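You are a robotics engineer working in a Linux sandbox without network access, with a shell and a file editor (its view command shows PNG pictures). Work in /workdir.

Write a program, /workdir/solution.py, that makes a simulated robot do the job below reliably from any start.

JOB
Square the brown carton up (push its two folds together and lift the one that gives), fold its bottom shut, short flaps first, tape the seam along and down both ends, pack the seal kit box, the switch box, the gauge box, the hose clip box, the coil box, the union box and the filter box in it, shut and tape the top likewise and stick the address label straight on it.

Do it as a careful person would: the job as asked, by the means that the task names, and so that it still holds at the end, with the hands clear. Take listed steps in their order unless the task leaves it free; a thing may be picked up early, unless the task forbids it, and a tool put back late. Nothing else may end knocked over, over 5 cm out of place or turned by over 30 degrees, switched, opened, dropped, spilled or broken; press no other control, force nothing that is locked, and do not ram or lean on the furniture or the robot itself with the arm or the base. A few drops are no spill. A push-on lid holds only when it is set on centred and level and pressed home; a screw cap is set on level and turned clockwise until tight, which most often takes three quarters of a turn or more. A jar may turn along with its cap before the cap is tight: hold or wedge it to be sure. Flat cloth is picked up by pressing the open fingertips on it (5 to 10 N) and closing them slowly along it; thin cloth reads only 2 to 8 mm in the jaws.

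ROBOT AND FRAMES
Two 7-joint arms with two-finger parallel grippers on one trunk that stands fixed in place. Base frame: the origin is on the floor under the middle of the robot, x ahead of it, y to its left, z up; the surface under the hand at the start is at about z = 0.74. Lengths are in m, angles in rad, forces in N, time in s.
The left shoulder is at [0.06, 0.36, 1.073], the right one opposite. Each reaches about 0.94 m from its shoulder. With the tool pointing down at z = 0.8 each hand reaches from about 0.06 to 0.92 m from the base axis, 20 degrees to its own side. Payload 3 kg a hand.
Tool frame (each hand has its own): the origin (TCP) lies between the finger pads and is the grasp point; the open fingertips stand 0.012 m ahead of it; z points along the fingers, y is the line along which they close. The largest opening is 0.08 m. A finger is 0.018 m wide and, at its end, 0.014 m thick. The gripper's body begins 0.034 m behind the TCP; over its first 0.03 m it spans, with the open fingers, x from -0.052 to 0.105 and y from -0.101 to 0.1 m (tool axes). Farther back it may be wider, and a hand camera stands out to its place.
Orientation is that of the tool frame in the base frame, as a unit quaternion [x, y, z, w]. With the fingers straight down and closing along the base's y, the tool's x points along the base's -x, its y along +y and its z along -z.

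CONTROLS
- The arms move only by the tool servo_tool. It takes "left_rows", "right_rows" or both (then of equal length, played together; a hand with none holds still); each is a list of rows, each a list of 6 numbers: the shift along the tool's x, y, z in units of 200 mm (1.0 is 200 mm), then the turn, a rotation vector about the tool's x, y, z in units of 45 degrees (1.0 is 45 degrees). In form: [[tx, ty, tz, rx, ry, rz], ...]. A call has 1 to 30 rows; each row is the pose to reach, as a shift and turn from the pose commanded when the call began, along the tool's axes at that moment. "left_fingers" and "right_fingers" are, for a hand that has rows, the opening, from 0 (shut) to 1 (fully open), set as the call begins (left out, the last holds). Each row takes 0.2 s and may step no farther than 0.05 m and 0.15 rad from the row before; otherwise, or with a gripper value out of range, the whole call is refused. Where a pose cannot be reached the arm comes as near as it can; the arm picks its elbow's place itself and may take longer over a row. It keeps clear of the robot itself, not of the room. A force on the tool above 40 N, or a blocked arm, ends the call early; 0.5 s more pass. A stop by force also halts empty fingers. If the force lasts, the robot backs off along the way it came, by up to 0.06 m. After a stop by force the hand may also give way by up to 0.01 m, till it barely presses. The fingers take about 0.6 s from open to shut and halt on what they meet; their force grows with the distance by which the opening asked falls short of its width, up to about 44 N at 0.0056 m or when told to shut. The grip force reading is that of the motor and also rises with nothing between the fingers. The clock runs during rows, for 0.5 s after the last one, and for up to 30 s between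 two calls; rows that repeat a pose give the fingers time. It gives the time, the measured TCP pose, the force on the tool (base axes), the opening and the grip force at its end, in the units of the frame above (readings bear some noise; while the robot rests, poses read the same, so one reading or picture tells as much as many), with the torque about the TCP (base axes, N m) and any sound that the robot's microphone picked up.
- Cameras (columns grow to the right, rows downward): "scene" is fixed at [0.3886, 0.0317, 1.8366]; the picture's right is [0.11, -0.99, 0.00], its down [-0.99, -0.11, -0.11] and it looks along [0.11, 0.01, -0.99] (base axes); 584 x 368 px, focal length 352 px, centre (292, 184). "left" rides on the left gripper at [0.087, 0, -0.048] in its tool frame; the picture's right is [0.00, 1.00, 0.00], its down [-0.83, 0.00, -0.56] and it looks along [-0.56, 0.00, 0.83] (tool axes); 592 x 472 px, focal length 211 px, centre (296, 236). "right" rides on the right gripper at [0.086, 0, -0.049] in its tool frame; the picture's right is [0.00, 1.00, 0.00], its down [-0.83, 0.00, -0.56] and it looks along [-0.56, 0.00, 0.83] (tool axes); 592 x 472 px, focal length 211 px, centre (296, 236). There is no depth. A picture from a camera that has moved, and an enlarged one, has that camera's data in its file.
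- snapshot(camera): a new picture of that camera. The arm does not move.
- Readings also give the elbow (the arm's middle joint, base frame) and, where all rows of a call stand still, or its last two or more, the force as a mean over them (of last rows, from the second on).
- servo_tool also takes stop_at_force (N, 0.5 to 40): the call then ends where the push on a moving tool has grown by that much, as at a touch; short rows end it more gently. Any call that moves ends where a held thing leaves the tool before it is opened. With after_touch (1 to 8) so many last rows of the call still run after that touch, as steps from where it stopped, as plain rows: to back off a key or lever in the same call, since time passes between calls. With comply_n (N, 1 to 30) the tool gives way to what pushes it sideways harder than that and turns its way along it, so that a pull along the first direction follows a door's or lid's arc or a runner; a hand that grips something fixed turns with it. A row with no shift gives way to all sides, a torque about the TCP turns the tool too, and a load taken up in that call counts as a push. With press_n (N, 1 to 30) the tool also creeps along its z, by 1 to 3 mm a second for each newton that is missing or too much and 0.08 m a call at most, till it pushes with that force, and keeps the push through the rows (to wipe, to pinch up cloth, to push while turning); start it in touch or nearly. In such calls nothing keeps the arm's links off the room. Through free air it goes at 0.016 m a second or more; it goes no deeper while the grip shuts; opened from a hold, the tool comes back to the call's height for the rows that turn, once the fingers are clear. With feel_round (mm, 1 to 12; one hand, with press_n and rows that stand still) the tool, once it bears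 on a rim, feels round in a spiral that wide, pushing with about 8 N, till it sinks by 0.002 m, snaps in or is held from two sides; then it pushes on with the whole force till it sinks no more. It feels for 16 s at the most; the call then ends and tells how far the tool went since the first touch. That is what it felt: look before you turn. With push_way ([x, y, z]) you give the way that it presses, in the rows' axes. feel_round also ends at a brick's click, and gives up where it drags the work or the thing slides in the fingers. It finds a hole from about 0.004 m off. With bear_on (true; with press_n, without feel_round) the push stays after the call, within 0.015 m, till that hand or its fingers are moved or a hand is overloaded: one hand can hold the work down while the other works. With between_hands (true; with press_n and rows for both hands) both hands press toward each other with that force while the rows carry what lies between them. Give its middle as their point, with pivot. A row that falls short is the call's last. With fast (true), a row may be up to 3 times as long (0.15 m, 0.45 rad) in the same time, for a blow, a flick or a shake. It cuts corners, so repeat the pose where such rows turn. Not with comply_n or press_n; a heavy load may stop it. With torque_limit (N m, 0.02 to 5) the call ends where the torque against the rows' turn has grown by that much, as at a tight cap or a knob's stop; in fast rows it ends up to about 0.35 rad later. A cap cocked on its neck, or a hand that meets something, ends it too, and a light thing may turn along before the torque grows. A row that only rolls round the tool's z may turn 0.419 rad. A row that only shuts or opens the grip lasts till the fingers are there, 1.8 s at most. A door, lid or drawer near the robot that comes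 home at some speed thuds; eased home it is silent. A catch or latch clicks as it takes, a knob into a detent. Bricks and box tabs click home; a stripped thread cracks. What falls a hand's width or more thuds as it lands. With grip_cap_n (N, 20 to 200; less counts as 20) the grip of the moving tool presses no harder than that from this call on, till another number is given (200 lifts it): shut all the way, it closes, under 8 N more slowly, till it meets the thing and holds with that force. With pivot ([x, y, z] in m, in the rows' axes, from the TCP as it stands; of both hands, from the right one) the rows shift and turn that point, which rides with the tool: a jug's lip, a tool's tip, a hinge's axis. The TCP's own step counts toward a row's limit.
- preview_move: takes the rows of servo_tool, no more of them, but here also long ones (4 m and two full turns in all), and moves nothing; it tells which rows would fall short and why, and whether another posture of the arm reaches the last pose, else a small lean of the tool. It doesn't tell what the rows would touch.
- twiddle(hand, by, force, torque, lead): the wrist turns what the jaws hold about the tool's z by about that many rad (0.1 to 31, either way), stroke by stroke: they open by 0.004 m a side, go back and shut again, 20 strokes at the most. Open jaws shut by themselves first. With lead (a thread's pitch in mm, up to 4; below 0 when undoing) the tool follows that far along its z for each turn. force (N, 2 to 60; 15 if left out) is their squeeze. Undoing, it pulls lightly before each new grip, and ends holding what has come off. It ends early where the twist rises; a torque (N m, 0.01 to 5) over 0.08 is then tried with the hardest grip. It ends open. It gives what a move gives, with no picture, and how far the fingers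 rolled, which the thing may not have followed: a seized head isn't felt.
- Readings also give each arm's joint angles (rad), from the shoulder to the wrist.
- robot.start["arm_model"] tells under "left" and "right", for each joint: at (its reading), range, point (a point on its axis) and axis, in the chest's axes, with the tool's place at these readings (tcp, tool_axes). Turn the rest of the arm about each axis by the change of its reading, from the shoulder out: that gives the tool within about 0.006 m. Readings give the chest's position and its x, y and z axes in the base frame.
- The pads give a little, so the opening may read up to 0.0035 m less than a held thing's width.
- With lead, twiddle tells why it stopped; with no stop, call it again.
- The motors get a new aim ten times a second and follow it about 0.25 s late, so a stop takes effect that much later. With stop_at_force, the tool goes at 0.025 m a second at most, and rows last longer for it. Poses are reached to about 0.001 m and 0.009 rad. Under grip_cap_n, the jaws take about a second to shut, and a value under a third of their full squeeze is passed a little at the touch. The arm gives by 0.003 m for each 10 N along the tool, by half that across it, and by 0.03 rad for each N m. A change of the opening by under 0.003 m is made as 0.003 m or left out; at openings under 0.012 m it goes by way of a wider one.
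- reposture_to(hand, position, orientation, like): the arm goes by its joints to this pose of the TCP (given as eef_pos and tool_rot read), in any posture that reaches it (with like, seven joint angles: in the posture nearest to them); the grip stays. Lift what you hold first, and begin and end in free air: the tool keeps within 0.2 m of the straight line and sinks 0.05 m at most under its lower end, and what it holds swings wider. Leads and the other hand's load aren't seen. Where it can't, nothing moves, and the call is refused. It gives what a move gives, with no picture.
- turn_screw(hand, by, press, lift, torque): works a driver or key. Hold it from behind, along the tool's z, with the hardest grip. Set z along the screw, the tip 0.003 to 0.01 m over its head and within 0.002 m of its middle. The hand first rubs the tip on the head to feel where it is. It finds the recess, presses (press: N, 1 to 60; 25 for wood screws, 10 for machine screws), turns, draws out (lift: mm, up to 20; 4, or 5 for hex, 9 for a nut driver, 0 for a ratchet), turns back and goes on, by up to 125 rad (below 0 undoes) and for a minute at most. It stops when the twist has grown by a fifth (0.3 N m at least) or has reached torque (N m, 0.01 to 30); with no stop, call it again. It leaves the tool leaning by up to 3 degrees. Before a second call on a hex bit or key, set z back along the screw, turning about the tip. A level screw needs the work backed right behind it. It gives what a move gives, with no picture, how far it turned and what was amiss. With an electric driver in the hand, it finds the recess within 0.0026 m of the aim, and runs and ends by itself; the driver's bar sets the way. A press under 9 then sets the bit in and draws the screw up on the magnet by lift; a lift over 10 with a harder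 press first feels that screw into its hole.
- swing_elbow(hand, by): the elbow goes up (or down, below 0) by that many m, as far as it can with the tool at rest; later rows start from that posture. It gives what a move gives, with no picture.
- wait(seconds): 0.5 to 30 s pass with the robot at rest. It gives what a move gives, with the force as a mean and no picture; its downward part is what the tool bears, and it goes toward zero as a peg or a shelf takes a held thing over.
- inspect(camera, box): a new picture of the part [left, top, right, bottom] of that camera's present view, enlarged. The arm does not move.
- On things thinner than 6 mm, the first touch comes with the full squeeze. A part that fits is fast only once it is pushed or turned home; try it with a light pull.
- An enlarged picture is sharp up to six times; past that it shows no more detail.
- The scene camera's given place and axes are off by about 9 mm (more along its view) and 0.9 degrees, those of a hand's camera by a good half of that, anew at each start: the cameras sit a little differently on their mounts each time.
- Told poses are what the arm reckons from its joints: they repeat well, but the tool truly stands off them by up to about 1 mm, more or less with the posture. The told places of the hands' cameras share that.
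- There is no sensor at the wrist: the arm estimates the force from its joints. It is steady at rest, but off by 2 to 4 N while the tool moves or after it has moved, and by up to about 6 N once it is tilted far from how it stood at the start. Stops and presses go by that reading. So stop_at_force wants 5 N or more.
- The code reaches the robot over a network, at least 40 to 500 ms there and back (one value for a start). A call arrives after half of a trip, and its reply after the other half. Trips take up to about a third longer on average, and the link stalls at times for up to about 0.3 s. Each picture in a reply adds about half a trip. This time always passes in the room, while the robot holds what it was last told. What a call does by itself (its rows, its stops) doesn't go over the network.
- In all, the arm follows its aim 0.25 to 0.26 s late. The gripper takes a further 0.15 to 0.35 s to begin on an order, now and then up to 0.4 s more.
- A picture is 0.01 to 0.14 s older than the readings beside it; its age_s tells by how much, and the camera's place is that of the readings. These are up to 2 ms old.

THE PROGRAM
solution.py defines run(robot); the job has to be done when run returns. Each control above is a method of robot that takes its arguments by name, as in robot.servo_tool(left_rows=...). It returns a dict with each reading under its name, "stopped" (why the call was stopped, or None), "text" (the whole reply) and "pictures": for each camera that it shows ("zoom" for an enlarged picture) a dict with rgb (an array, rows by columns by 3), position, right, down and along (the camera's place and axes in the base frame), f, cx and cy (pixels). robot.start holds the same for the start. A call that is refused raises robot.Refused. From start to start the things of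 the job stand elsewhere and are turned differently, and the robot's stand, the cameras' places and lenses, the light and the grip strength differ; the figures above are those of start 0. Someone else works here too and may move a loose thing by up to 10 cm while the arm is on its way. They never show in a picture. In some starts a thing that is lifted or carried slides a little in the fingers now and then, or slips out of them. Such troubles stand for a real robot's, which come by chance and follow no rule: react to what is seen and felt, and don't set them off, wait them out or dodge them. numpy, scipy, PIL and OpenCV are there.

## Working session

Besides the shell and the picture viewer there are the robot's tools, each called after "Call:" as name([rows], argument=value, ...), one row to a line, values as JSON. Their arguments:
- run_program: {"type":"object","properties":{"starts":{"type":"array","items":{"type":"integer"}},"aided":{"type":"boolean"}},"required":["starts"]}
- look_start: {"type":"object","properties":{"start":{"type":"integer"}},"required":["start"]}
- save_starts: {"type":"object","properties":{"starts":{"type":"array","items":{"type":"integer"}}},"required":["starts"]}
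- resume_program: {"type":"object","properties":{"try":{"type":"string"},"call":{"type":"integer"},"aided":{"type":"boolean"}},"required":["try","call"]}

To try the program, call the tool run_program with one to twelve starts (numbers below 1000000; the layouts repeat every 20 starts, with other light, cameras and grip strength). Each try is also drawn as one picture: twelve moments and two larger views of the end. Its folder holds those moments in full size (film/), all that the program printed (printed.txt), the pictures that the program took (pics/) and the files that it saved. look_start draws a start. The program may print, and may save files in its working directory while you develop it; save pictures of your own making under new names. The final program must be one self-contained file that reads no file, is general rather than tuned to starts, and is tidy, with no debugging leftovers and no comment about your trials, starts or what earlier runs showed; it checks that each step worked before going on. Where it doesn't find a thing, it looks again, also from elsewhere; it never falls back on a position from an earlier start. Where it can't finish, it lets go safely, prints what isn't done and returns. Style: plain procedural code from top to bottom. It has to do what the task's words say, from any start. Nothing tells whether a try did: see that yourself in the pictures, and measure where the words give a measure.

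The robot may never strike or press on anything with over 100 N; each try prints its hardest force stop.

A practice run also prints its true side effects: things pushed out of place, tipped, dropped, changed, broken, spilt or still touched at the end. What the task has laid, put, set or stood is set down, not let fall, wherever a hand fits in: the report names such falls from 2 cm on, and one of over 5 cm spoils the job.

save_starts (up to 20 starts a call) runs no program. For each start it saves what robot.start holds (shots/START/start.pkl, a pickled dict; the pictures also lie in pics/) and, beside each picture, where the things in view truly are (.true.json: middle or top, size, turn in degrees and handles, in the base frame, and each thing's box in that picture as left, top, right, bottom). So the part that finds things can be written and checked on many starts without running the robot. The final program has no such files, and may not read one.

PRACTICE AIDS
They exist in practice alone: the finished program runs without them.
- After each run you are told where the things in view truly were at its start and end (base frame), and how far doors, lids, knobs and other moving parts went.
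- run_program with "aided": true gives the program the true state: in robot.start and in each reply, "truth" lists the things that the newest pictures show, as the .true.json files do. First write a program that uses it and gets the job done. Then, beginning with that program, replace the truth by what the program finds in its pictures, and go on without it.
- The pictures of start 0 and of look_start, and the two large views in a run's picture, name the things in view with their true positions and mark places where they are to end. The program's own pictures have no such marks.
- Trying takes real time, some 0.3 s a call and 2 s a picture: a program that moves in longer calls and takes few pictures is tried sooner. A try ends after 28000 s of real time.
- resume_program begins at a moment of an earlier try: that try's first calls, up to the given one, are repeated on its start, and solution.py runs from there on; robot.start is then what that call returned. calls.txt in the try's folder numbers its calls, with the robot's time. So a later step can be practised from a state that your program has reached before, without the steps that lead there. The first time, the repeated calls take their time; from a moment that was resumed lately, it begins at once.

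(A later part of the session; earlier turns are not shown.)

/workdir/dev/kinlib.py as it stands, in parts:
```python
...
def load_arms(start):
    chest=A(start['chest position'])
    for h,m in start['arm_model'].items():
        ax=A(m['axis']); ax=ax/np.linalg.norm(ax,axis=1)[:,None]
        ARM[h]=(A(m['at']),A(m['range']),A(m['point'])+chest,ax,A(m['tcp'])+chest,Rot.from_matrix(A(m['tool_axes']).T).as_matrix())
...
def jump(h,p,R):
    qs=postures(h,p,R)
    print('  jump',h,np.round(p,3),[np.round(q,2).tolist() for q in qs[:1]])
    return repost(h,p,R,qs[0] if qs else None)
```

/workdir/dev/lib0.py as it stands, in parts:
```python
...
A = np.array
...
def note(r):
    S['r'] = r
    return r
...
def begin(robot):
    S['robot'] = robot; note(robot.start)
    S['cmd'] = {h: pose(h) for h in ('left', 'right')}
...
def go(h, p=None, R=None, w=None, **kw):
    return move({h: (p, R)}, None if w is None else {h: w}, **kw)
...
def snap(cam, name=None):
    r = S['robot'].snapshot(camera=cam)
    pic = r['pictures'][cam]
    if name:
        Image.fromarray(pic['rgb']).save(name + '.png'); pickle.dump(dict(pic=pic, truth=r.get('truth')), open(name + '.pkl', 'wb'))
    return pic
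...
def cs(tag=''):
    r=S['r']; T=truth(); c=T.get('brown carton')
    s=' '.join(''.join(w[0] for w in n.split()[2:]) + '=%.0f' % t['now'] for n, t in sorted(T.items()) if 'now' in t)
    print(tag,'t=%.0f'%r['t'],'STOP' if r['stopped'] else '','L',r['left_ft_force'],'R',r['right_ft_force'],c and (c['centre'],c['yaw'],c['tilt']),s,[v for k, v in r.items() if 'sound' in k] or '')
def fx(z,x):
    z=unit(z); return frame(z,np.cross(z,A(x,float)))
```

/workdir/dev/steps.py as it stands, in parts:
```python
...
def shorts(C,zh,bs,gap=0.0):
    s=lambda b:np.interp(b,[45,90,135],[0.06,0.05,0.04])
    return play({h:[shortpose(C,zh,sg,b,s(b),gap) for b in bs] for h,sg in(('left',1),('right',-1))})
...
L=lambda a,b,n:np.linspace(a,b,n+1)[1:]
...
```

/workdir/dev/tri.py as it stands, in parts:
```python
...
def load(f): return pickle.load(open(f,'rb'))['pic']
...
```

```bash
cd /workdir; cat dev/lib0.py; cat dev/kinlib.py; cat dev/steps.py; cat dev/mk.sh
```

```text
import numpy as np, cv2, json, pickle, time
from scipy.spatial.transform import Rotation as Rot
from PIL import Image

A = np.array
def unit(v):
    v = A(v, float); return v / np.linalg.norm(v)
def rot(axis, deg):
    return Rot.from_rotvec(unit(axis) * np.radians(deg)).as_matrix()
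def frame(z, y):
    z = unit(z); y = A(y, float); y = unit(y - z * (y @ z))
    return np.column_stack([np.cross(y, z), y, z])
DOWN = frame([0, 0, -1], [0, 1, 0])
S = {}
def note(r):
    S['r'] = r
    return r
def pose(h):
    r = S['r']
    return A(r[h + '_eef_pos'], float), Rot.from_quat(r[h + '_tool_rot']).as_matrix()
def begin(robot):
    S['robot'] = robot; note(robot.start)
    S['cmd'] = {h: pose(h) for h in ('left', 'right')}
def interp(p0, R0, p1, R1, n):
    w = Rot.from_matrix(R0.T @ R1).as_rotvec()
    return [(p0 + (p1 - p0) * k / n, R0 @ Rot.from_rotvec(w * k / n).as_matrix()) for k in range(1, n + 1)]
def play(paths, fingers=None, **kw):
    n = max(len(v) for v in paths.values())
    paths = {h: list(v) + [v[-1]] * (n - len(v)) for h, v in paths.items()}
    fine = {h: [] for h in paths}; last = dict(S['cmd'])
    for k in range(n):
        m = 1
        for h in paths:
            (p0, R0), (p, R) = last[h], paths[h][k]
            m = max(m, int(np.ceil(np.linalg.norm(p - p0) / 0.048)), int(np.ceil(np.linalg.norm(Rot.from_matrix(R0.T @ R).as_rotvec()) / 0.145)))
        for h in paths:
            fine[h] += interp(*last[h], *paths[h][k], m); last[h] = paths[h][k]
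    paths = fine
    n = max(len(v) for v in paths.values())
    for i in range(0, n, 30):
        args = dict(kw)
        for h, path in paths.items():
            path = path + [path[-1]] * (n - len(path))
            p0, R0 = S['cmd'][h]
            part = path[i:i + 30]
            args[h + '_rows'] = [list(map(float, np.r_[R0.T @ (p - p0) / 0.2, Rot.from_matrix(R0.T @ R).as_rotvec() / (np.pi / 4)])) for p, R in part]
            if fingers and h in fingers and i == 0:
                args[h + '_fingers'] = float(fingers[h] / 0.08)
        r = note(S['robot'].servo_tool(**args))
        for h, path in paths.items():
            want = (path + [path[-1]] * (n - len(path)))[i:i + 30][-1]
            p, R = pose(h)
            err = np.linalg.norm(p - want[0]); ang = np.linalg.norm(Rot.from_matrix(R.T @ want[1]).as_rotvec())
            if r['stopped'] or err > 0.015 or ang > 0.08:
                S['cmd'][h] = (p, R)
                print('  off', h, (r['stopped'] or '')[:75], np.round(p - want[0], 4), round(ang, 3))
            else:
                S['cmd'][h] = want
        if r['stopped']: break
    return r
def move(goals, fingers=None, step=0.04, turn=0.13, **kw):
    n = 1
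    G = {}
    for h, (p, R) in goals.items():
        p0, R0 = S['cmd'][h]
        p = p0 if p is None else A(p, float); R = R0 if R is None else R
        G[h] = (p, R)
        n = max(n, int(np.ceil(np.linalg.norm(p - p0) / step)), int(np.ceil(np.linalg.norm(Rot.from_matrix(R0.T @ R).as_rotvec()) / turn)))
    return play({h: interp(*S['cmd'][h], *G[h], n) for h in G}, fingers, **kw)
def go(h, p=None, R=None, w=None, **kw):
    return move({h: (p, R)}, None if w is None else {h: w}, **kw)
def repost(h, p, R, like=None):
    kw = {} if like is None else dict(like=[float(x) for x in like])
    r = note(S['robot'].reposture_to(hand=h, position=[float(x) for x in p], orientation=[float(x) for x in Rot.from_matrix(R).as_quat()], **kw))
    S['cmd'][h] = pose(h)
    return r
def snap(cam, name=None):
    r = S['robot'].snapshot(camera=cam)
    pic = r['pictures'][cam]
    if name:
        Image.fromarray(pic['rgb']).save(name + '.png'); pickle.dump(dict(pic=pic, truth=r.get('truth')), open(name + '.pkl', 'wb'))
    return pic
def zoom(cam, box, name):
    r = S['robot'].inspect(camera=cam, box=[int(x) for x in box])
    pic = r['pictures']['zoom']
    Image.fromarray(pic['rgb']).save(name + '.png'); pickle.dump(dict(pic=pic, truth=r.get('truth')), open(name + '.pkl', 'wb'))
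    return pic
def project(pic, P):
    d = A(P, float) - pic['position']
    z = d @ pic['along']
    return np.stack([pic['cx'] + pic['f'] * (d @ pic['right']) / z, pic['cy'] + pic['f'] * (d @ pic['down']) / z], -1)
def zoom_at(cam, pic, P, half, name):
    u, v = project(pic, P); H, W = pic['rgb'].shape[:2]
    return zoom(cam, [max(0, u - half), max(0, v - half * .8), min(W, u + half), min(H, v + half * .8)], name)
def show(tag=''):
    r = S['r']
    print(tag, 't=%.1f' % r['t'], 'stop:', r['stopped'])
    for h in ('left', 'right'):
        print('   ', h, r[h + '_eef_pos'], 'F', r[h + '_ft_force'], 'T', r[h + '_wrist_torque'], 'w', r[h + '_gripper_width'], 'g', r[h + '_grasp_force'], 'q', r[h + '_joint angles'])
CAMP = A([0.0865, 0, -0.0485]); CAMA = unit([-0.56, 0, 0.83])
def look_pose(target, along, dist, yaxis):
    """tool pose whose camera looks along `along` at target from dist; tool y ~ yaxis"""
    Fw = frame(along, yaxis); Fc = frame(CAMA, [0, 1, 0])
    R = Fw @ Fc.T
    return A(target, float) - unit(along) * dist - R @ CAMP, R
def truth(r=None):
    r = r or S['r']
    return {t['name']: t for t in (r.get('truth') or [])}
def carton_state(tag='', r=None):
    T = truth(r)
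    c = T.get('brown carton')
    s = ' '.join(''.join(w[0] for w in n.split()[2:]) + '=%.1f' % t['now'] for n, t in sorted(T.items()) if 'now' in t)
    print(tag, 'carton', c and (c['centre'], c['yaw'], c['tilt']), s)
def brief(tag=''):
    r = S['r']
    print(tag, 't=%.1f' % r['t'], 'STOP' if r['stopped'] else '', 'L', r['left_eef_pos'], r['left_ft_force'], 'R', r['right_eef_pos'], r['right_ft_force'], [v for k, v in r.items() if 'sound' in k] or '')
sin=lambda a:np.sin(np.radians(a)); cos=lambda a:np.cos(np.radians(a))
def gunpose(roller,t,theta,n=A([0,0,1.]),ug=0.055):
    t=unit(t)
    u=-(t*cos(theta)+n*sin(theta)); v=-t*sin(theta)+n*cos(theta); w=np.cross(u,v)
    return A(roller)-(0.2327-ug)*u+0.0364*v, np.column_stack([-u,v,-w])
def hb(h,tag=''):
    r=S['r']; print(tag,'t=%.1f'%r['t'],(r['stopped'] or '')[:60],r[h+'_eef_pos'],'F',r[h+'_ft_force'],'T',r[h+'_wrist_torque'],'w',r[h+'_gripper_width'],'g',r[h+'_grasp_force'],[v for k, v in r.items() if 'sound' in k] or '')
def tprint(*names):
    for n,t in truth().items():
        if any(k in n for k in names): print('   ',{k:v for k,v in t.items() if k not in('box',)})
def cs(tag=''):
    r=S['r']; T=truth(); c=T.get('brown carton')
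    s=' '.join(''.join(w[0] for w in n.split()[2:]) + '=%.0f' % t['now'] for n, t in sorted(T.items()) if 'now' in t)
    print(tag,'t=%.0f'%r['t'],'STOP' if r['stopped'] else '','L',r['left_ft_force'],'R',r['right_ft_force'],c and (c['centre'],c['yaw'],c['tilt']),s,[v for k, v in r.items() if 'sound' in k] or '')
def fx(z,x):
    z=unit(z); return frame(z,np.cross(z,A(x,float)))
def rod(a,t):
    K=A([[0,-a[2],a[1]],[a[2],0,-a[0]],[-a[1],a[0],0]]); return np.eye(3)+np.sin(t)*K+(1-np.cos(t))*K@K
ARM={}
def load_arms(start):
    chest=A(start['chest position'])
    for h,m in start['arm_model'].items():
        ax=A(m['axis']); ax=ax/np.linalg.norm(ax,axis=1)[:,None]
        ARM[h]=(A(m['at']),A(m['range']),A(m['point'])+chest,ax,A(m['tcp'])+chest,Rot.from_matrix(A(m['tool_axes']).T).as_matrix())
def fk(h,q):
    at,rng,pt,ax,tcp,T=ARM[h]
    R=np.eye(3); t=np.zeros(3); P=[];W=[]
    for i in range(7):
        P.append(R@pt[i]+t); W.append(R@ax[i])
        Ri=rod(ax[i],q[i]-at[i]); t=t+R@(pt[i]-Ri@pt[i]); R=R@Ri
    p=R@tcp+t; P=A(P);W=A(W)
    return p,R@T,np.vstack([np.cross(W,p-P).T,W.T]),P
def ik(h,p,R,q0,it=60,pull=0.15):
    rng=ARM[h][1]; q=A(q0,float); mid=rng.mean(1); half=(rng[:,1]-rng[:,0])/2
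    for k in range(it):
        pc,Rc,J,_=fk(h,q)
        e=np.r_[p-pc,0.3*Rot.from_matrix(R@Rc.T).as_rotvec()]; J=J*A([1,1,1,.3,.3,.3])[:,None]
        Ji=J.T@np.linalg.inv(J@J.T+1e-4*np.eye(6))
        dq=Ji@e
        if k<it-6: dq=dq-(np.eye(7)-Ji@J)@(pull*(3*((q-mid)/half)**5+q*A([0,0,1,0,0,0,0])))
        dq*=min(1,0.3/(np.abs(dq).max()+1e-9))
        q=np.clip(q+dq,rng[:,0],rng[:,1])
    pc,Rc,J,_=fk(h,q)
    return q,np.linalg.norm(p-pc)+0.3*np.linalg.norm(Rot.from_matrix(R@Rc.T).as_rotvec())
def margin(h,q):
    rng=ARM[h][1]; return float(np.minimum(q-rng[:,0],rng[:,1]-q).min())
def postures(h,p,R):
    out=[]
    for q5 in (0,1.5,-1.5):
        for q7 in (-2.5,-0.8,1.0):
            q,e=ik(h,A(p),R,[0.3,0.3,0,2,q5,1.2,q7])
            if e<0.002 and not any(np.abs(q-o).max()<0.3 for o in out): out.append(q)
    return sorted(out,key=lambda q:-min(margin(h,q),0.5)+0.1*abs(q[2])+0.05*abs(q[4]))
def follow(h,q,poses,n=10):
    out=[]
    for p,R in poses:
        p0,R0,_,_=fk(h,q); worst=0; m=9
        for pk,Rk in interp(p0,R0,A(p),R,n):
            q,e=ik(h,pk,Rk,q,it=10); worst=max(worst,e); m=min(m,margin(h,q))
        out.append((q.copy(),worst,m))
    return out
def jump(h,p,R):
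    qs=postures(h,p,R)
    print('  jump',h,np.round(p,3),[np.round(q,2).tolist() for q in qs[:1]])
    return repost(h,p,R,qs[0] if qs else None)
Z=A([0,0,1.])
def square(c,yaw,goal):
    """c front wall centre, goal = (x,y) of the squared sleeve's front wall centre"""
    RX = frame([0,0,-1],[1,0,0])
    def place(a,P):
        k=np.clip((a-15)/55,0,1)
        Q=rot(Z,(yaw+90)*(1-k)); o=A([c[0],c[1],0])*(1-k)+A([goal[0],goal[1],0])*k
        return o+Q@P[0],Q@P[1]
    # local: origin front wall centre; left fold y=+0.12; right fold y=-0.12-0.17cos(a)
    def right(a, pre, tilt=0):
        R = rot([1,0,0],-tilt)@DOWN
        q = A([0, -0.12-0.17*cos(a)+pre*0.00043-0.0035*sin(a), 0.7495+0.17*(sin(a)-sin(2))])
        return place(a,(q-R@A([0,0.0125,0.0055]), R))
    def left(a, pre):
        p = A([0,0.129-pre*0.00043,0.7526+0.001*min(1,max(0,(a-10)/10))])
        if a>48:
            s=0.066
            q=lambda a:A([0,-s*cos(a)+0.0035*sin(a),s*sin(a)+0.0035*cos(a)])
            p=p+q(a)-q(48)
        return place(a,(p,RX))
    up=lambda P,h:(P[0]+[0,0,h],P[1])
    move({'left':up(left(2,-8),0.07),'right':up(right(2,-8),0.07)},{'left':0,'right':0})
    move({'left':up(left(2,-8),0.008),'right':up(right(2,-8),0.008)},step=0.02)
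    move({'left':left(2,-8),'right':right(2,-8)},step=0.002)
    move({'left':left(2,25),'right':right(2,25)},step=0.003); cs('sq')
    pre=lambda a:np.interp(a,[2,10,20,40],[25,25,8,3])
    for a0,a1 in [(2,10),(10,20),(20,45),(45,65),(65,86)]:
        aa=np.linspace(a0,a1,7)[1:]
        play({'left':[left(a,pre(a)) for a in aa],'right':[right(a,pre(a)) for a in aa]}); cs(a1)
    move({'right':right(86,3,20)},turn=0.08)
    def body(a,tilt,down):
        R=rot([1,0,0],-tilt)@DOWN
        return place(a,(A([0, -0.12-0.17*cos(86)+0.0895+0.17*(cos(86)-cos(a)), 0.747+0.17*sin(a)-down])-R@A([0,0.095,-0.034]),R))
    move({'right':body(86,28,0.013)},step=0.003,turn=0.04); cs('press')
    go('left', S['cmd']['left'][0]+[0,0.04,0.06]);go('left', S['cmd']['left'][0]+[0,0.17,0.2]); cs('left away')
    tl=lambda a:np.interp(a,[100,125],[28,35]); dn=lambda a:np.interp(a,[100,140],[0.013,0.005])
    for a0,a1 in [(86,115),(115,133)]:
        play({'right':[body(a,tl(a),dn(a)) for a in np.linspace(a0,a1,9)[1:]]}); cs(a1)
    note(S['robot'].wait(seconds=20))
    play({'right':[body(a,35,0.003) for a in np.linspace(133,88.5,25)[1:]]}); cs('back')
    go('right', S['cmd']['right'][0]+[0,0,0.02],step=0.005)
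    go('right', S['cmd']['right'][0]+[0,-0.08,0.1]); cs('free')
def clamp(C,a,half):
    Q=rot([0,1,0],a)
    return {'left':(C+[0,half+0.012,0],Q@fx([0,-1,0],[0,0,1])),'right':(C-[0,half+0.012,0],Q@fx([0,1,0],[0,0,1]))}
def stand(c,goal):
    C=A([c[0],c[1]-0.003,0.873])
    for h,P in clamp(C+[0,0,0.15],-20,0.2).items(): jump(h,*P)
    move(clamp(C,-20,0.15),{'left':0.05,'right':0.05}); cs('pre')
    move(clamp(C,-20,0.130),step=0.01)
    move(clamp(C,-20,0.1205),step=0.002); cs('squeeze')
    G=A([goal[0]+0.045,goal[1],0])
    move(clamp(C+[0,0,0.04],-20,0.1205),step=0.01); cs('lift')
    move(clamp(G+Z*0.98,-20,0.1205),step=0.02)
    move(clamp(G+Z*0.96,70,0.1205),turn=0.1); cs('turned')
    move(clamp(G+Z*0.888,70,0.1205),step=0.02); cs('low')
    move(clamp(G+Z*0.875,70,0.1205),step=0.002); cs('down')
    move(clamp(G+Z*0.875,70,0.15),step=0.005); cs('free')
    move(clamp(G+Z*1.05,70,0.2))
def shortpose(C,zh,sg,b,s,gap=0.0,tau=45,off=0.028):
    d=A([0,-sg*sin(b),cos(b)]); n=A([0,sg*cos(b),sin(b)])
    R=fx([0,-sg*sin(tau),-cos(tau)],[-1,0,0])
    h=0.012*abs(n@R[:,2])+0.0115*abs(n@R[:,1])
    return A([C[0]+off,C[1]+sg*0.12,zh])+s*d+(0.0035+h+gap)*n,R
def shorts(C,zh,bs,gap=0.0):
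    s=lambda b:np.interp(b,[45,90,135],[0.06,0.05,0.04])
    return play({h:[shortpose(C,zh,sg,b,s(b),gap) for b in bs] for h,sg in(('left',1),('right',-1))})
def longpose(C,zh,sg,b,s,gap=0.0,off=0.0):
    d=A([-sg*sin(b),0,cos(b)]); n=A([sg*cos(b),0,sin(b)])
    tau=45 if sg>0 else 25
    R=frame([-sg*sin(tau),0,-cos(tau)],[0,1,0])
    h=0.011*abs(n@R[:,2])+0.008*abs(n@R[:,0])
    return A([C[0]+sg*0.0853,C[1]+off,zh])+s*d+(0.0035+h+gap)*n,R
def longs(C,zh,bs,gap=0.0):
    s=lambda b:np.interp(b,[45,90],[0.068,0.05])
    return play({h:[longpose(C,zh,sg,b,s(b),gap,0.02*sg) for b in bs] for h,sg in(('left',1),('right',-1))})
def spin(C,ztip):
    def P(a,dz=0):
        Q=rot(Z,a); return A([C[0],C[1],ztip-0.012+dz])+Q@A([-0.087,0,0]),Q@frame([0,0,-1],[1,0,0])
    go('right',*P(0,0.06),w=0.04); go('right',*P(0),step=0.02); go('right',w=0); go('right')
    cs('pinched')
    play({'right':[P(a) for a in np.linspace(0,90,19)[1:]]}); cs('spun')
    go('right',w=0.04); go('right',*P(90,0.06)); cs('free')
def sidepose(C,half,zh,sg,b,s,gap=0.0,tau=45,off=0.0):
    d=A([0,-sg*sin(b),cos(b)]); n=A([0,sg*cos(b),sin(b)])
    R=fx([0,-sg*sin(tau),-cos(tau)],[-1,0,0])
    h=0.012*abs(n@R[:,2])+0.0115*abs(n@R[:,1])
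    return A([C[0]+off,C[1]+sg*half,zh])+s*d+(0.0035+h+gap)*n,R
def longs(C,zh,bs,gap=0.0):
    s=lambda b:np.interp(b,[45,90],[0.062,0.05])
    return play({h:[sidepose(C,0.0853,zh,sg,b,s(b),gap) for b in bs] for h,sg in(('left',1),('right',-1))})
L=lambda a,b,n:np.linspace(a,b,n+1)[1:]
def cpose():
    T=truth()
    for a,b in (('front wall','back wall'),('left wall','right wall'),('front bottom flap','back bottom flap')):
        if 'brown carton '+a in T and 'brown carton '+b in T: return (A(T['brown carton '+a]['centre'])+A(T['brown carton '+b]['centre']))/2
    return A(T['brown carton inside']['top'])
def holdpose(C,zh,dz,e=0.0,tau=35):
    return A([C[0],C[1]+e,zh+0.0136+dz]),fx([0,-sin(tau),-cos(tau)],[0,-1,0])
def close_long(C,zh):
    p,R=holdpose(C,zh,0.13,-0.02); jump('left',p,R); go('left',w=0.08)
    go('left',*holdpose(C,zh,0.045,-0.015),step=0.015); cs('A mid')
    go('left',*holdpose(C,zh,-0.004,0),step=0.005); cs('A down'); snap('left','f0')
    off=0.07
    s=lambda b:np.interp(b,[45,90],[0.062,0.05])
    B=lambda b,gap=0,dz=0:sidepose(C,0.0853,zh+dz,-1,b,s(b),gap,off=off)
    go('right',*B(0,0.05,0.06),w=0); go('right',*B(0,0.03)); go('right',*B(0,0.008))
    for a,b in[(-4,20),(20,45),(45,70),(70,91)]:
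        r=play({'right':[B(x) for x in L(a,b,6)]}); cs(b)
        if r['stopped']: return
    snap('left','f1'); snap('scene','f2')
cd /workdir; cat dev/lib0.py dev/kinlib.py dev/steps.py dev/$1.py > solution.py
```

```bash
cd /workdir; cat dev/p12.py; cat runs/028_start15/printed.txt | tail -40; ls runs/028_start15 runs/028_start15/*/ | head -60; cat runs/028_start15/calls.txt | tail -20; cat dev/mont.py; cat dev/off.py
```

```text
def run(robot):
    begin(robot); load_arms(robot.start)
    go('right',[0.55,-0.36,1.1])
    close_long((0.558,-0.12),0.9265)
  jump left [ 0.558 -0.14   1.07 ] [[0.99, 0.33, -0.31, 1.77, 0.81, 0.79, 1.78]]
A mid t=213  L [-0.3, 3.3, -1.8] R [-1.2, 0.7, -0.1] ([0.555, -0.207, 0.876], 0.0, 90) bbf=0 btf=1 bw=92 fbf=0 ftf=1 lbf=75 lw=88 rbf=74 rw=88 
A down t=216  L [-2.6, 2.1, 17.4] R [-1.0, 0.4, 0.2] ([0.555, -0.203, 0.876], 0.0, 90) bbf=1 btf=3 bw=92 fbf=0 ftf=1 lbf=88 lw=88 rbf=87 rw=88 
20 t=222  L [-2.8, 4.9, 15.1] R [0.2, -4.3, -1.5] ([0.556, -0.194, 0.879], 0.0, 91) bbf=8 btf=8 bw=92 fbf=7 ftf=1 lbf=89 lw=88 rbf=88 rw=88 
45 t=224  L [-0.4, 5.7, 9.0] R [-1.2, -6.8, 7.9] ([0.557, -0.182, 0.876], 0.0, 91) bbf=15 btf=16 bw=92 fbf=22 ftf=0 lbf=90 lw=88 rbf=89 rw=88 
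70 t=225  L [-0.1, 4.0, 9.4] R [0.3, -2.4, 9.2] ([0.557, -0.183, 0.876], 0.0, 91) bbf=14 btf=15 bw=92 fbf=43 ftf=1 lbf=89 lw=88 rbf=89 rw=88 
91 t=227  L [1.2, 5.8, 9.3] R [-6.4, -1.2, 31.4] ([0.557, -0.185, 0.876], 0.0, 91) bbf=12 btf=14 bw=92 fbf=58 ftf=2 lbf=89 lw=88 rbf=89 rw=88 
runs/028_start15:
calls.txt
f0.pkl
f0.png
f1.pkl
f1.png
f2.pkl
f2.png
film
film.png
pics
printed.txt
solution.py

runs/028_start15/film/:
00_186s.png
01_186s.png
02_196s.png
03_196s.png
04_205s.png
05_205s.png
06_216s.png
07_216s.png
08_227s.png
09_227s.png
10_227s.png
11_227s.png

runs/028_start15/pics/:
093_scene.json
093_scene.png
100_left.json
100_left.png
108_left.json
108_left.png
109_scene.json
109_scene.png
64 198.4 s servo_tool
65 202.6 s servo_tool
66 203.8 s servo_tool
67 204.8 s servo_tool
68 204.8 s snapshot
69 206.2 s servo_tool
70 209.9 s reposture_to
71 211.5 s servo_tool
72 213.2 s servo_tool
73 216.0 s servo_tool
74 216.1 s snapshot
75 218.2 s servo_tool
76 219.2 s servo_tool
77 220.0 s servo_tool
78 221.8 s servo_tool
79 223.5 s servo_tool
80 225.3 s servo_tool
81 227.1 s servo_tool
82 227.2 s snapshot
83 227.4 s snapshot
import sys
from PIL import Image, ImageDraw
# usage: mont.py out cols [r] [sN] files...
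out=sys.argv[1]; cols=int(sys.argv[2]); fs=sys.argv[3:]
rotate=False; sc=1.0
if fs[0]=='r': rotate=True; fs=fs[1:]
if fs[0].startswith('s') and fs[0][1:].replace('.','').isdigit(): sc=float(fs[0][1:]); fs=fs[1:]
ims=[Image.open(f).convert('RGB') for f in fs]
if rotate: ims=[i.rotate(180) for i in ims]
if sc!=1: ims=[i.resize((int(i.width*sc),int(i.height*sc)),Image.LANCZOS) for i in ims]
w=max(i.width for i in ims); h=max(i.height for i in ims)
W=Image.new('RGB',(w*cols,h*((len(ims)+cols-1)//cols)))
for k,i in enumerate(ims):
    W.paste(i,((k%cols)*w,(k//cols)*h))
    d=ImageDraw.Draw(W); t='/'.join(fs[k].split('/')[-2:]).replace('.png','')
    d.rectangle([(k%cols)*w,(k//cols)*h,(k%cols)*w+6*len(t)+4,(k//cols)*h+12],fill='black'); d.text(((k%cols)*w+2,(k//cols)*h),t,fill='yellow')
W.save(out); print(W.size)
exec(open('/workdir/dev/lib0.py').read()); exec(open('/workdir/dev/kinlib.py').read())
load_arms(pickle.load(open('/workdir/shots/6/start.pkl','rb')))
np.set_printoptions(precision=2,suppress=True,linewidth=170)
def rep(h,poses,all=False):
    for q0 in postures(h,*poses[0])[:3 if all else 1]:
        print(h,'start',q0,round(margin(h,q0),2))
        for (q,e,m),(p,R) in zip(follow(h,q0,poses[1:]),poses[1:]): print('    ',A(p),q,'err',round(e,3),'m',round(m,2),'elbow',fk(h,q)[3][3],'wrist',fk(h,q)[3][4])
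```

View /workdir/start0/pics/000_scene.png

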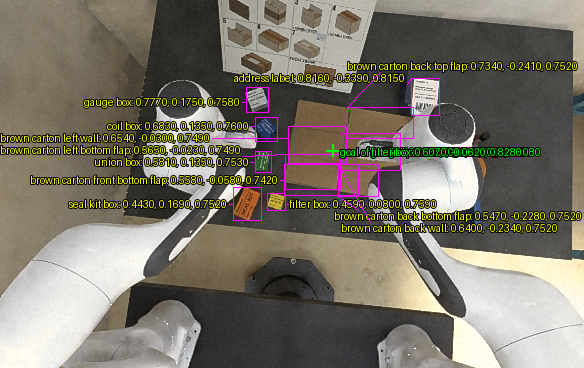

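```bash
cd /workdir; python dev/mont.py tmp/m.png 2 runs/028_start15/film/10_227s.png runs/028_start15/film/11_227s.png runs/028_start15/f0.png runs/028_start15/f1.png; python -c "
import pickle
d=pickle.load(open('runs/028_start15/f1.pkl','rb'))
for t in d['truth']: print({k:v for k,v in t.items() if k!='box'})
"
```

```text
(1280, 944)
{'name': 'brown carton', 'centre': [0.557, -0.185, 0.876], 'size': [0.24, 0.101, 0.004], 'yaw': 0.0, 'tilt': 91, 'foot_top_z': [0.826, 0.927]}
{'name': 'seal kit box', 'centre': [0.443, 0.269, 0.752], 'size': [0.09, 0.052, 0.024], 'yaw': -68.0, 'tilt': 0, 'foot_top_z': [0.74, 0.764]}
{'name': 'brown carton inside', 'top': [0.557, -0.098, 0.92], 'size': [0.228, 0.158], 'yaw': 0.0}
{'name': 'switch box', 'centre': [0.666, 0.285, 0.754], 'size': [0.072, 0.042, 0.028], 'yaw': -169.0, 'tilt': 0, 'foot_top_z': [0.74, 0.768]}
{'name': 'gauge box', 'centre': [0.53, 0.206, 0.758], 'size': [0.055, 0.055, 0.036], 'yaw': 104.0, 'tilt': 0, 'foot_top_z': [0.74, 0.776]}
{'name': 'hose clip box', 'centre': [0.724, 0.108, 0.755], 'size': [0.06, 0.048, 0.03], 'yaw': -52.0, 'tilt': 0, 'foot_top_z': [0.74, 0.77]}
{'name': 'address label', 'centre': [0.79, -0.4, 0.815], 'size': [0.076, 0.114, 0.0], 'yaw': -90.0, 'tilt': 0, 'foot_top_z': [0.814, 0.816]}
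{'name': 'brown carton front bottom flap', 'centre': [0.557, -0.148, 0.949], 'handles': [[0.518, -0.118, 0.967]], 'moves': 'turns', 'axis': [-1.0, 0.0, 0.0], 'pivot': [0.557, -0.185, 0.927], 'now': 58.2, 'shut_open': [90.0, 0.0]}
{'name': 'brown carton right bottom flap', 'centre': [0.638, -0.097, 0.922], 'handles': [[0.602, -0.123, 0.923]], 'moves': 'turns', 'axis': [-0.03, -1.0, 0.01], 'pivot': [0.681, -0.098, 0.922], 'now': 89.3, 'shut_open': [90.0, 0.0]}
{'name': 'brown carton left bottom flap', 'centre': [0.48, -0.099, 0.923], 'handles': [[0.516, -0.073, 0.923]], 'moves': 'turns', 'axis': [0.03, 1.0, -0.01], 'pivot': [0.437, -0.098, 0.922], 'now': 89.2, 'shut_open': [90.0, 0.0]}
{'name': 'brown carton back bottom flap', 'centre': [0.561, -0.02, 0.967], 'handles': [[0.6, -0.027, 1.001]], 'moves': 'turns', 'axis': [1.0, 0.0, 0.0], 'pivot': [0.561, -0.011, 0.925], 'now': 12.3, 'shut_open': [90.0, 0.0]}
{'name': 'brown carton right wall', 'centre': [0.681, -0.098, 0.875], 'moves': 'turns', 'axis': [0.0, 0.01, 1.0], 'pivot': [0.677, -0.183, 0.876], 'now': 88.4, 'shut_open': [90.0, 0.0]}
{'name': 'brown carton back wall', 'centre': [0.561, -0.012, 0.874], 'moves': 'turns', 'axis': [0.0, 0.01, 1.0], 'pivot': [0.681, -0.013, 0.874], 'now': 91.6, 'shut_open': [90.0, 0.0]}
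{'name': 'brown carton left wall', 'centre': [0.437, -0.099, 0.875], 'moves': 'turns', 'axis': [0.0, 0.01, 1.0], 'pivot': [0.441, -0.014, 0.874], 'now': 88.4, 'shut_open': [90.0, 0.0]}
{'name': 'brown carton front top flap', 'centre': [0.557, -0.185, 0.783], 'handles': [[0.557, -0.184, 0.748]], 'moves': 'turns', 'axis': [1.0, 0.0, 0.0], 'pivot': [0.557, -0.186, 0.826], 'now': 2.1, 'shut_open': [90.0, 0.0]}
{'name': 'brown carton back top flap', 'centre': [0.561, -0.023, 0.782], 'handles': [[0.561, -0.032, 0.748]], 'moves': 'turns', 'axis': [-1.0, 0.0, 0.0], 'pivot': [0.561, -0.012, 0.823], 'now': 13.8, 'shut_open': [90.0, 0.0]}
```

View /workdir/runs/028_start15/film.png

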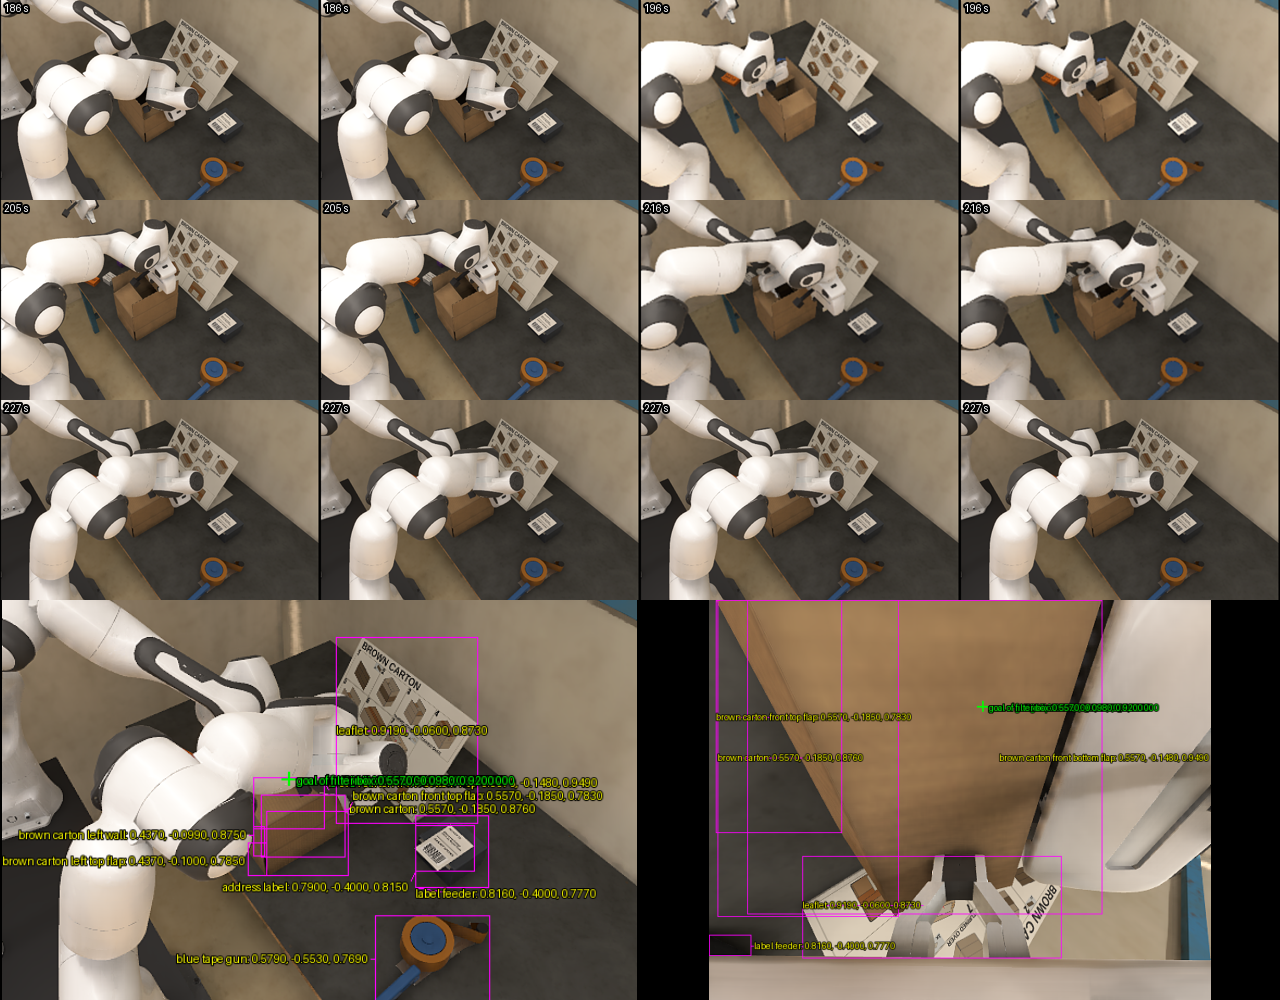

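```bash
cd /workdir; cat runs/025_start15/printed.txt; tail -32 runs/025_start15/calls.txt; sed -n '/^def run/,$p' runs/025_start15/solution.py
```

```text
pre t=88  L [1.4, 3.0, -2.2] R [-0.5, -0.6, -0.9] ([0.465, -0.121, 0.876], -91.0, 90) bbf=0 lbf=-0 ltf=-0 lw=92 rbf=0 rw=92 
20 t=90  L [0.0, 9.1, -3.2] R [-0.8, -6.9, -1.1] ([0.467, -0.122, 0.881], -92.0, 89) bbf=0 fbf=0 lbf=19 lw=91 rbf=22 rw=91 
45 t=92  L [0.3, 7.4, -1.7] R [-0.7, -4.6, 1.9] ([0.467, -0.123, 0.876], -91.0, 90) bbf=0 fbf=0 lbf=42 lw=91 rbf=45 rw=91 
70 t=93  L [-0.5, 8.8, 0.8] R [0.4, -6.9, 3.0] ([0.467, -0.122, 0.876], -91.0, 90) bbf=0 bw=89 lbf=66 lw=91 rbf=68 rw=91 
90 t=95  L [0.5, 7.3, 1.1] R [-1.0, -4.0, 3.5] ([0.467, -0.123, 0.876], -91.0, 90) bbf=0 bw=89 lbf=88 lw=91 rbf=88 rw=91 
60 t=97  L [-0.5, 2.1, -0.1] R [-0.4, -0.2, -1.9] ([0.466, -0.122, 0.876], -91.0, 90) bbf=0 bw=89 lbf=59 lw=91 rbf=60 rw=91 
10 t=99  L [1.7, 2.7, -3.1] R [0.1, 1.8, -1.0] ([0.467, -0.122, 0.876], -91.0, 90) bbf=0 fbf=-1 lbf=44 lw=91 rbf=44 rw=91 
90 t=102  L [1.1, 5.3, 1.3] R [-0.5, -3.3, 3.5] ([0.467, -0.121, 0.876], -91.0, 90) bbf=0 bw=89 lbf=89 lw=91 rbf=88 rw=91 
held t=133  L [0.9, 4.5, 1.3] R [-0.6, -3.0, 3.3] ([0.467, -0.121, 0.876], -91.0, 90) bbf=0 bw=89 lbf=89 lw=91 rbf=88 rw=91 
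60 t=135  L [1.5, 3.3, -2.9] R [-0.6, 1.8, -1.0] ([0.466, -0.121, 0.876], -91.0, 90) bbf=0 bw=89 lbf=60 lw=91 rbf=61 rw=91 
10 t=137  L [0.8, 1.8, -1.6] R [-0.9, 1.1, -0.7] ([0.466, -0.121, 0.876], -91.0, 90) bbf=0 fbf=-1 lbf=52 lw=91 rbf=52 rw=91 
90 t=140  L [1.6, 7.8, 2.5] R [-1.1, -4.5, 2.6] ([0.467, -0.121, 0.876], -91.0, 90) bbf=0 bw=89 lbf=89 lw=91 rbf=88 rw=91 
110 t=141  L [0.7, 5.7, 3.1] R [-1.5, -1.8, 5.5] ([0.467, -0.121, 0.876], -91.0, 90) bbf=0 bw=89 lbf=109 lw=91 rbf=106 rw=91 
125 t=143  L [1.7, 1.4, 18.3] R [-2.3, 0.3, 22.2] ([0.468, -0.121, 0.876], -91.0, 90) bbf=0 bw=90 lbf=116 lw=90 rbf=115 rw=90 
135 t=144  L [3.2, -6.6, 28.7] R [-3.0, 6.7, 32.2] ([0.468, -0.121, 0.876], -91.0, 90) bbf=0 bw=90 lbf=120 lw=90 rbf=120 rw=90 
100 t=147  L [1.4, 1.5, -0.1] R [-0.5, 2.1, -1.7] ([0.467, -0.12, 0.876], -91.0, 90) bbf=0 bw=89 lbf=100 lw=91 rbf=99 rw=91 
40 t=149  L [1.6, 2.4, -1.8] R [-1.2, 1.7, -1.8] ([0.467, -0.12, 0.876], -91.0, 90) bbf=0 fbf=-1 lbf=68 lw=91 rbf=67 rw=91 
135 t=153  L [2.5, -6.2, 28.7] R [-0.7, 6.9, 34.2] ([0.469, -0.12, 0.876], -91.0, 90) bbf=0 bw=90 lbf=121 lw=90 rbf=121 rw=90 
held t=184  L [1.4, -4.8, 28.0] R [-0.4, 6.0, 32.6] ([0.469, -0.12, 0.876], -91.0, 90) bbf=0 bw=90 lbf=124 lw=90 rbf=124 rw=90 
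100 t=186  L [-0.9, 0.5, -0.9] R [0.1, 1.1, -0.9] ([0.467, -0.12, 0.876], -90.0, 90) bbf=0 bw=90 lbf=100 lw=90 rbf=100 rw=90 
40 t=189  L [-0.2, 1.8, -3.0] R [-0.2, 0.9, -2.7] ([0.467, -0.12, 0.876], -90.0, 90) bbf=0 fbf=-2 lbf=75 lw=90 rbf=74 rw=90 
rest t=219  L [-0.2, 1.9, -2.9] R [-0.3, 0.6, -2.6] ([0.467, -0.12, 0.876], -90.0, 90) bbf=0 fbf=-2 lbf=75 lw=90 rbf=74 rw=90 
28 75.3 s servo_tool
29 76.8 s servo_tool
30 78.8 s servo_tool
31 80.6 s servo_tool
32 82.3 s servo_tool
33 82.4 s snapshot
34 87.6 s servo_tool
35 87.7 s snapshot
36 88.5 s servo_tool
37 90.0 s servo_tool
38 91.6 s servo_tool
39 93.2 s servo_tool
40 94.8 s servo_tool
41 94.8 s snapshot
42 97.2 s servo_tool
43 99.3 s servo_tool
44 102.3 s servo_tool
45 132.9 s wait
46 135.1 s servo_tool
47 137.2 s servo_tool
48 139.8 s servo_tool
49 141.2 s servo_tool
50 142.6 s servo_tool
51 144.0 s servo_tool
52 144.0 s snapshot
53 146.8 s servo_tool
54 149.3 s servo_tool
55 152.9 s servo_tool
56 183.5 s wait
57 186.1 s servo_tool
58 188.6 s servo_tool
59 219.2 s wait
def run(robot):
    begin(robot); load_arms(robot.start)
    C=(0.55,-0.12); zh=0.923
    move({h:shortpose(C,zh,sg,0,0.06,0.05) for h,sg in(('left',1),('right',-1))},{'left':0,'right':0}); snap('scene'); cs('pre')
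    L=lambda a,b,n:np.linspace(a,b,n+1)[1:]
    shorts(C,zh,[0],0.01)
    for a,b in[(-8,20),(20,45),(45,70),(70,90)]:
        shorts(C,zh,L(a,b,5)); cs(b)
    snap('scene','d0')
    for a,b in[(90,60),(60,10)]:
        shorts(C,zh,L(a,b,8)); cs(b)
    shorts(C,zh,L(10,90,12)); cs(90)
    note(robot.wait(seconds=30)); cs('held')
    for a,b in[(90,60),(60,10)]:
        shorts(C,zh,L(a,b,8)); cs(b)
    for a,b in[(10,90),(90,110),(110,125),(125,135)]:
        shorts(C,zh,L(a,b,10 if b==90 else 4)); cs(b)
    snap('scene','d1')
    for a,b in[(135,100),(100,40)]:
        shorts(C,zh,L(a,b,10)); cs(b)
    shorts(C,zh,L(40,135,15)); cs(135)
    note(robot.wait(seconds=30)); cs('held')
    for a,b in[(135,100),(100,40)]:
        shorts(C,zh,L(a,b,10)); cs(b)
    note(robot.wait(seconds=30)); cs('rest')
```

```bash
cd /workdir; cat > dev/p13.py <<'E'
def run(robot):
    begin(robot); load_arms(robot.start)
    C=(0.55,-0.12); zh=0.923
    snap('scene')
    for n in (2,4,8):
        shorts(C,zh,L(40,122,15)); cs(122)
        for k in range(n):
            note(robot.wait(seconds=30))
        cs('held %d'%n)
        for a,b in[(122,95),(95,70),(70,40)]:
            shorts(C,zh,L(a,b,14)); cs(b)
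E
sh dev/mk.sh p13
```

```text
(no output)
```

Call:
resume_program(try="025_start15", call=54, aided=true)

```text
start 15: the program ran to its end; ended at 619 s after 27 calls; force stops 0; side effects: none; picture: runs/029_start15/film.png
truly, at the start (base frame, m): brown carton middle [0.56, -0.115, 0.742], turned -90.0 degrees; seal kit box middle [0.443, 0.269, 0.752], turned -68.0 degrees; brown carton inside top [0.515, -0.115, 0.828], turned -90.0 degrees; switch box middle [0.666, 0.285, 0.754], turned -169.0 degrees; gauge box middle [0.53, 0.206, 0.758], turned 104.0 degrees; hose clip box middle [0.724, 0.108, 0.755], turned -52.0 degrees; coil box middle [0.743, 0.205, 0.76], turned 144.0 degrees; union box middle [0.534, 0.112, 0.753], turned -128.0 degrees; filter box middle [0.737, 0.017, 0.759], turned 18.0 degrees; address label middle [0.79, -0.4, 0.815], turned -90.0 degrees; brown carton back wall middle [0.56, -0.285, 0.752], turned to 178.0 degrees (shut 90.0, open 0.0); brown carton back bottom flap middle [0.466, -0.285, 0.752], turned to 0.0 degrees (shut 90.0, open 0.0); brown carton back top flap middle [0.654, -0.285, 0.752], turned to 0.0 degrees (shut 90.0, open 0.0); brown carton front bottom flap middle [0.466, -0.115, 0.742], turned to 0.0 degrees (shut 90.0, open 0.0); brown carton left wall middle [0.56, -0.08, 0.749], turned to 2.0 degrees (shut 90.0, open 0.0); brown carton left bottom flap middle [0.47, -0.08, 0.749], turned to 0.0 degrees (shut 90.0, open 0.0)
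truly, at the end (base frame, m): brown carton middle [0.468, -0.119, 0.876], turned -90.0 degrees; brown carton inside top [0.555, -0.119, 0.921], turned -90.0 degrees; union box middle [0.534, 0.112, 0.753], turned -128.0 degrees; address label middle [0.79, -0.4, 0.815], turned -90.0 degrees; brown carton right bottom flap middle [0.556, -0.202, 0.94], turned to 67.6 degrees (shut 90.0, open 0.0); brown carton left bottom flap middle [0.554, -0.038, 0.939], turned to 68.7 degrees (shut 90.0, open 0.0); brown carton left wall middle [0.555, 0.002, 0.876], turned to 89.1 degrees (shut 90.0, open 0.0); brown carton right wall middle [0.556, -0.242, 0.876], turned to 89.1 degrees (shut 90.0, open 0.0); brown carton back bottom flap middle [0.642, -0.121, 0.97], turned to 0.0 degrees (shut 90.0, open 0.0); brown carton front bottom flap middle [0.467, -0.119, 0.97], turned to -1.5 degrees (shut 90.0, open 0.0); brown carton back wall middle [0.642, -0.121, 0.876], turned to 90.9 degrees (shut 90.0, open 0.0); brown carton left top flap middle [0.555, 0.002, 0.787], turned to -0.0 degrees (shut 90.0, open 0.0); brown carton right top flap middle [0.555, -0.242, 0.787], turned to 0.0 degrees (shut 90.0, open 0.0); brown carton back top flap middle [0.641, -0.121, 0.783], turned to 0.8 degrees (shut 90.0, open 0.0); brown carton front top flap middle [0.469, -0.119, 0.783], turned to 0.9 degrees (shut 90.0, open 0.0); label feeder middle [0.816, -0.4, 0.777], turned -90.0 degrees
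truly, parts that move: brown carton back wall turns from 90 (shut) to 0 (open) degrees: 178 at the start, 88.5 to 178 on the way, 90.9 at the end; brown carton back bottom flap turns from 90 (shut) to 0 (open) degrees: 0 at the start, 0 to 0 on the way, 0 at the end; brown carton back top flap turns from 90 (shut) to 0 (open) degrees: 0 at the start, 0 to 0.8 on the way, 0.8 at the end; brown carton front bottom flap turns from 90 (shut) to 0 (open) degrees: 0 at the start, -2.5 to 0.2 on the way, -1.5 at the end; brown carton left wall turns from 90 (shut) to 0 (open) degrees: 2 at the start, 2 to 91.5 on the way, 89.1 at the end; brown carton left bottom flap turns from 90 (shut) to 0 (open) degrees: 0 at the start, 0 to 119.5 on the way, 68.7 at the end; brown carton right bottom flap turns from 90 (shut) to 0 (open) degrees: 0 at the start, 0 to 120.2 on the way, 67.6 at the end; brown carton right wall turns from 90 (shut) to 0 (open) degrees: 91.5 at the start, 89.1 to 91.5 on the way, 89.1 at the end
122 t=153  L [0.3, 1.2, 15.5] R [-0.4, 0.5, 18.1] ([0.468, -0.12, 0.876], -91.0, 90) bbf=0 bw=89 fbf=-2 lbf=113 lw=91 rbf=114 rtf=0 rw=91 
held 2 t=214  L [0.0, 3.0, 14.1] R [0.7, -1.4, 15.0] ([0.468, -0.12, 0.876], -91.0, 90) bbf=0 bw=89 fbf=-2 lbf=114 ltf=-0 lw=91 rbf=115 rw=91 
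95 t=218  L [1.6, 1.6, -1.2] R [-2.0, 1.4, -1.3] ([0.467, -0.12, 0.876], -91.0, 90) bbf=0 bw=90 fbf=-2 lbf=94 ltf=-0 lw=90 rbf=93 rw=90 
70 t=221  L [0.8, 3.1, -1.4] R [0.1, -1.4, -2.0] ([0.467, -0.12, 0.876], -91.0, 90) bbf=0 bw=90 fbf=-2 lbf=70 ltf=-0 lw=90 rbf=70 rw=90 
40 t=224  L [0.4, 2.4, -3.2] R [-0.8, 0.8, -1.2] ([0.467, -0.12, 0.876], -91.0, 90) bbf=0 bw=90 fbf=-2 lbf=68 ltf=-0 lw=90 rbf=67 rw=90 
122 t=228  L [1.9, 1.5, 13.3] R [-1.8, 0.2, 15.5] ([0.468, -0.12, 0.876], -91.0, 90) bbf=0 bw=90 fbf=-2 lbf=113 ltf=-0 lw=90 rbf=114 rw=90 
held 4 t=350  L [0.5, 4.3, 12.3] R [-1.2, -1.5, 13.8] ([0.468, -0.12, 0.876], -90.0, 90) bbf=0 bw=90 fbf=-2 lbf=115 ltf=-0 lw=90 rbf=115 rw=90 
95 t=354  L [1.0, 1.7, -1.7] R [-0.9, 0.7, -0.6] ([0.467, -0.12, 0.876], -90.0, 90) bbf=0 bw=90 fbf=-2 lbf=95 ltf=-0 lw=90 rbf=94 rw=90 
70 t=357  L [0.7, 1.5, -2.5] R [-1.0, 0.2, -1.5] ([0.467, -0.119, 0.876], -90.0, 90) bbf=0 bw=90 fbf=-2 lbf=70 ltf=-0 lw=90 rbf=69 rw=90 
40 t=360  L [0.0, 3.0, -2.3] R [-0.7, 1.5, -3.2] ([0.467, -0.119, 0.876], -90.0, 90) bbf=0 bw=90 fbf=-2 lbf=68 ltf=-0 lw=90 rbf=67 rw=90 
122 t=364  L [0.3, 1.2, 13.2] R [-2.3, 2.5, 16.9] ([0.469, -0.119, 0.876], -90.0, 90) bbf=0 bw=91 fbf=-2 lbf=114 ltf=-0 lw=89 rbf=113 rw=89 
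held 8 t=608  L [0.0, 4.7, 10.8] R [-1.9, -1.9, 14.4] ([0.469, -0.12, 0.876], -90.0, 90) bbf=0 bw=91 fbf=-2 lbf=116 ltf=-0 lw=89 rbf=115 rw=89 
95 t=612  L [0.7, 0.5, -1.3] R [-1.0, 2.2, -2.8] ([0.468, -0.12, 0.876], -90.0, 90) bbf=0 bw=91 fbf=-2 lbf=94 ltf=-0 lw=89 rbf=93 rw=89 
70 t=615  L [0.5, 1.2, -1.3] R [0.4, 1.5, -2.7] ([0.468, -0.119, 0.876], -90.0, 90) bbf=0 bw=91 fbf=-2 lbf=70 ltf=-0 lw=89 rbf=70 rw=89 
40 t=618  L [1.2, 3.0, -1.5] R [-0.6, 1.5, -1.3] ([0.468, -0.119, 0.876], -90.0, 90) bbf=0 bw=91 fbf=-2 lbf=69 ltf=-0 lw=89 rbf=68 rw=89
```

```bash
cd /workdir
cat > dev/p13.py <<'E'
def run(robot):
    begin(robot); load_arms(robot.start)
    go('right',[0.55,-0.40,1.1])
    C=(0.558,-0.12); R=fx([0,0,-1],[0,-1,0])
    P=lambda zb:(A([C[0],C[1]+0.0265,zb-0.034]),R)
    jump('left',*P(1.1)); go('left',w=0); snap('left','g0'); 
    go('left',*P(1.03),step=0.02); snap('scene'); cs('1.03')
    for zb in (1.0,0.97,0.945,0.93,0.92,0.91,0.90,0.89,0.88):
        r=go('left',*P(zb),step=0.004); cs(zb)
        if r['stopped'] or r['left_ft_force'][2]>33: break
    note(robot.wait(seconds=15)); cs('held')
    go('left',*P(0.94),step=0.002); cs('up')
    go('left',*P(1.1),step=0.02); snap('left','g1'); cs('free')
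E
sh dev/mk.sh p13
```

```text
(no output)
```

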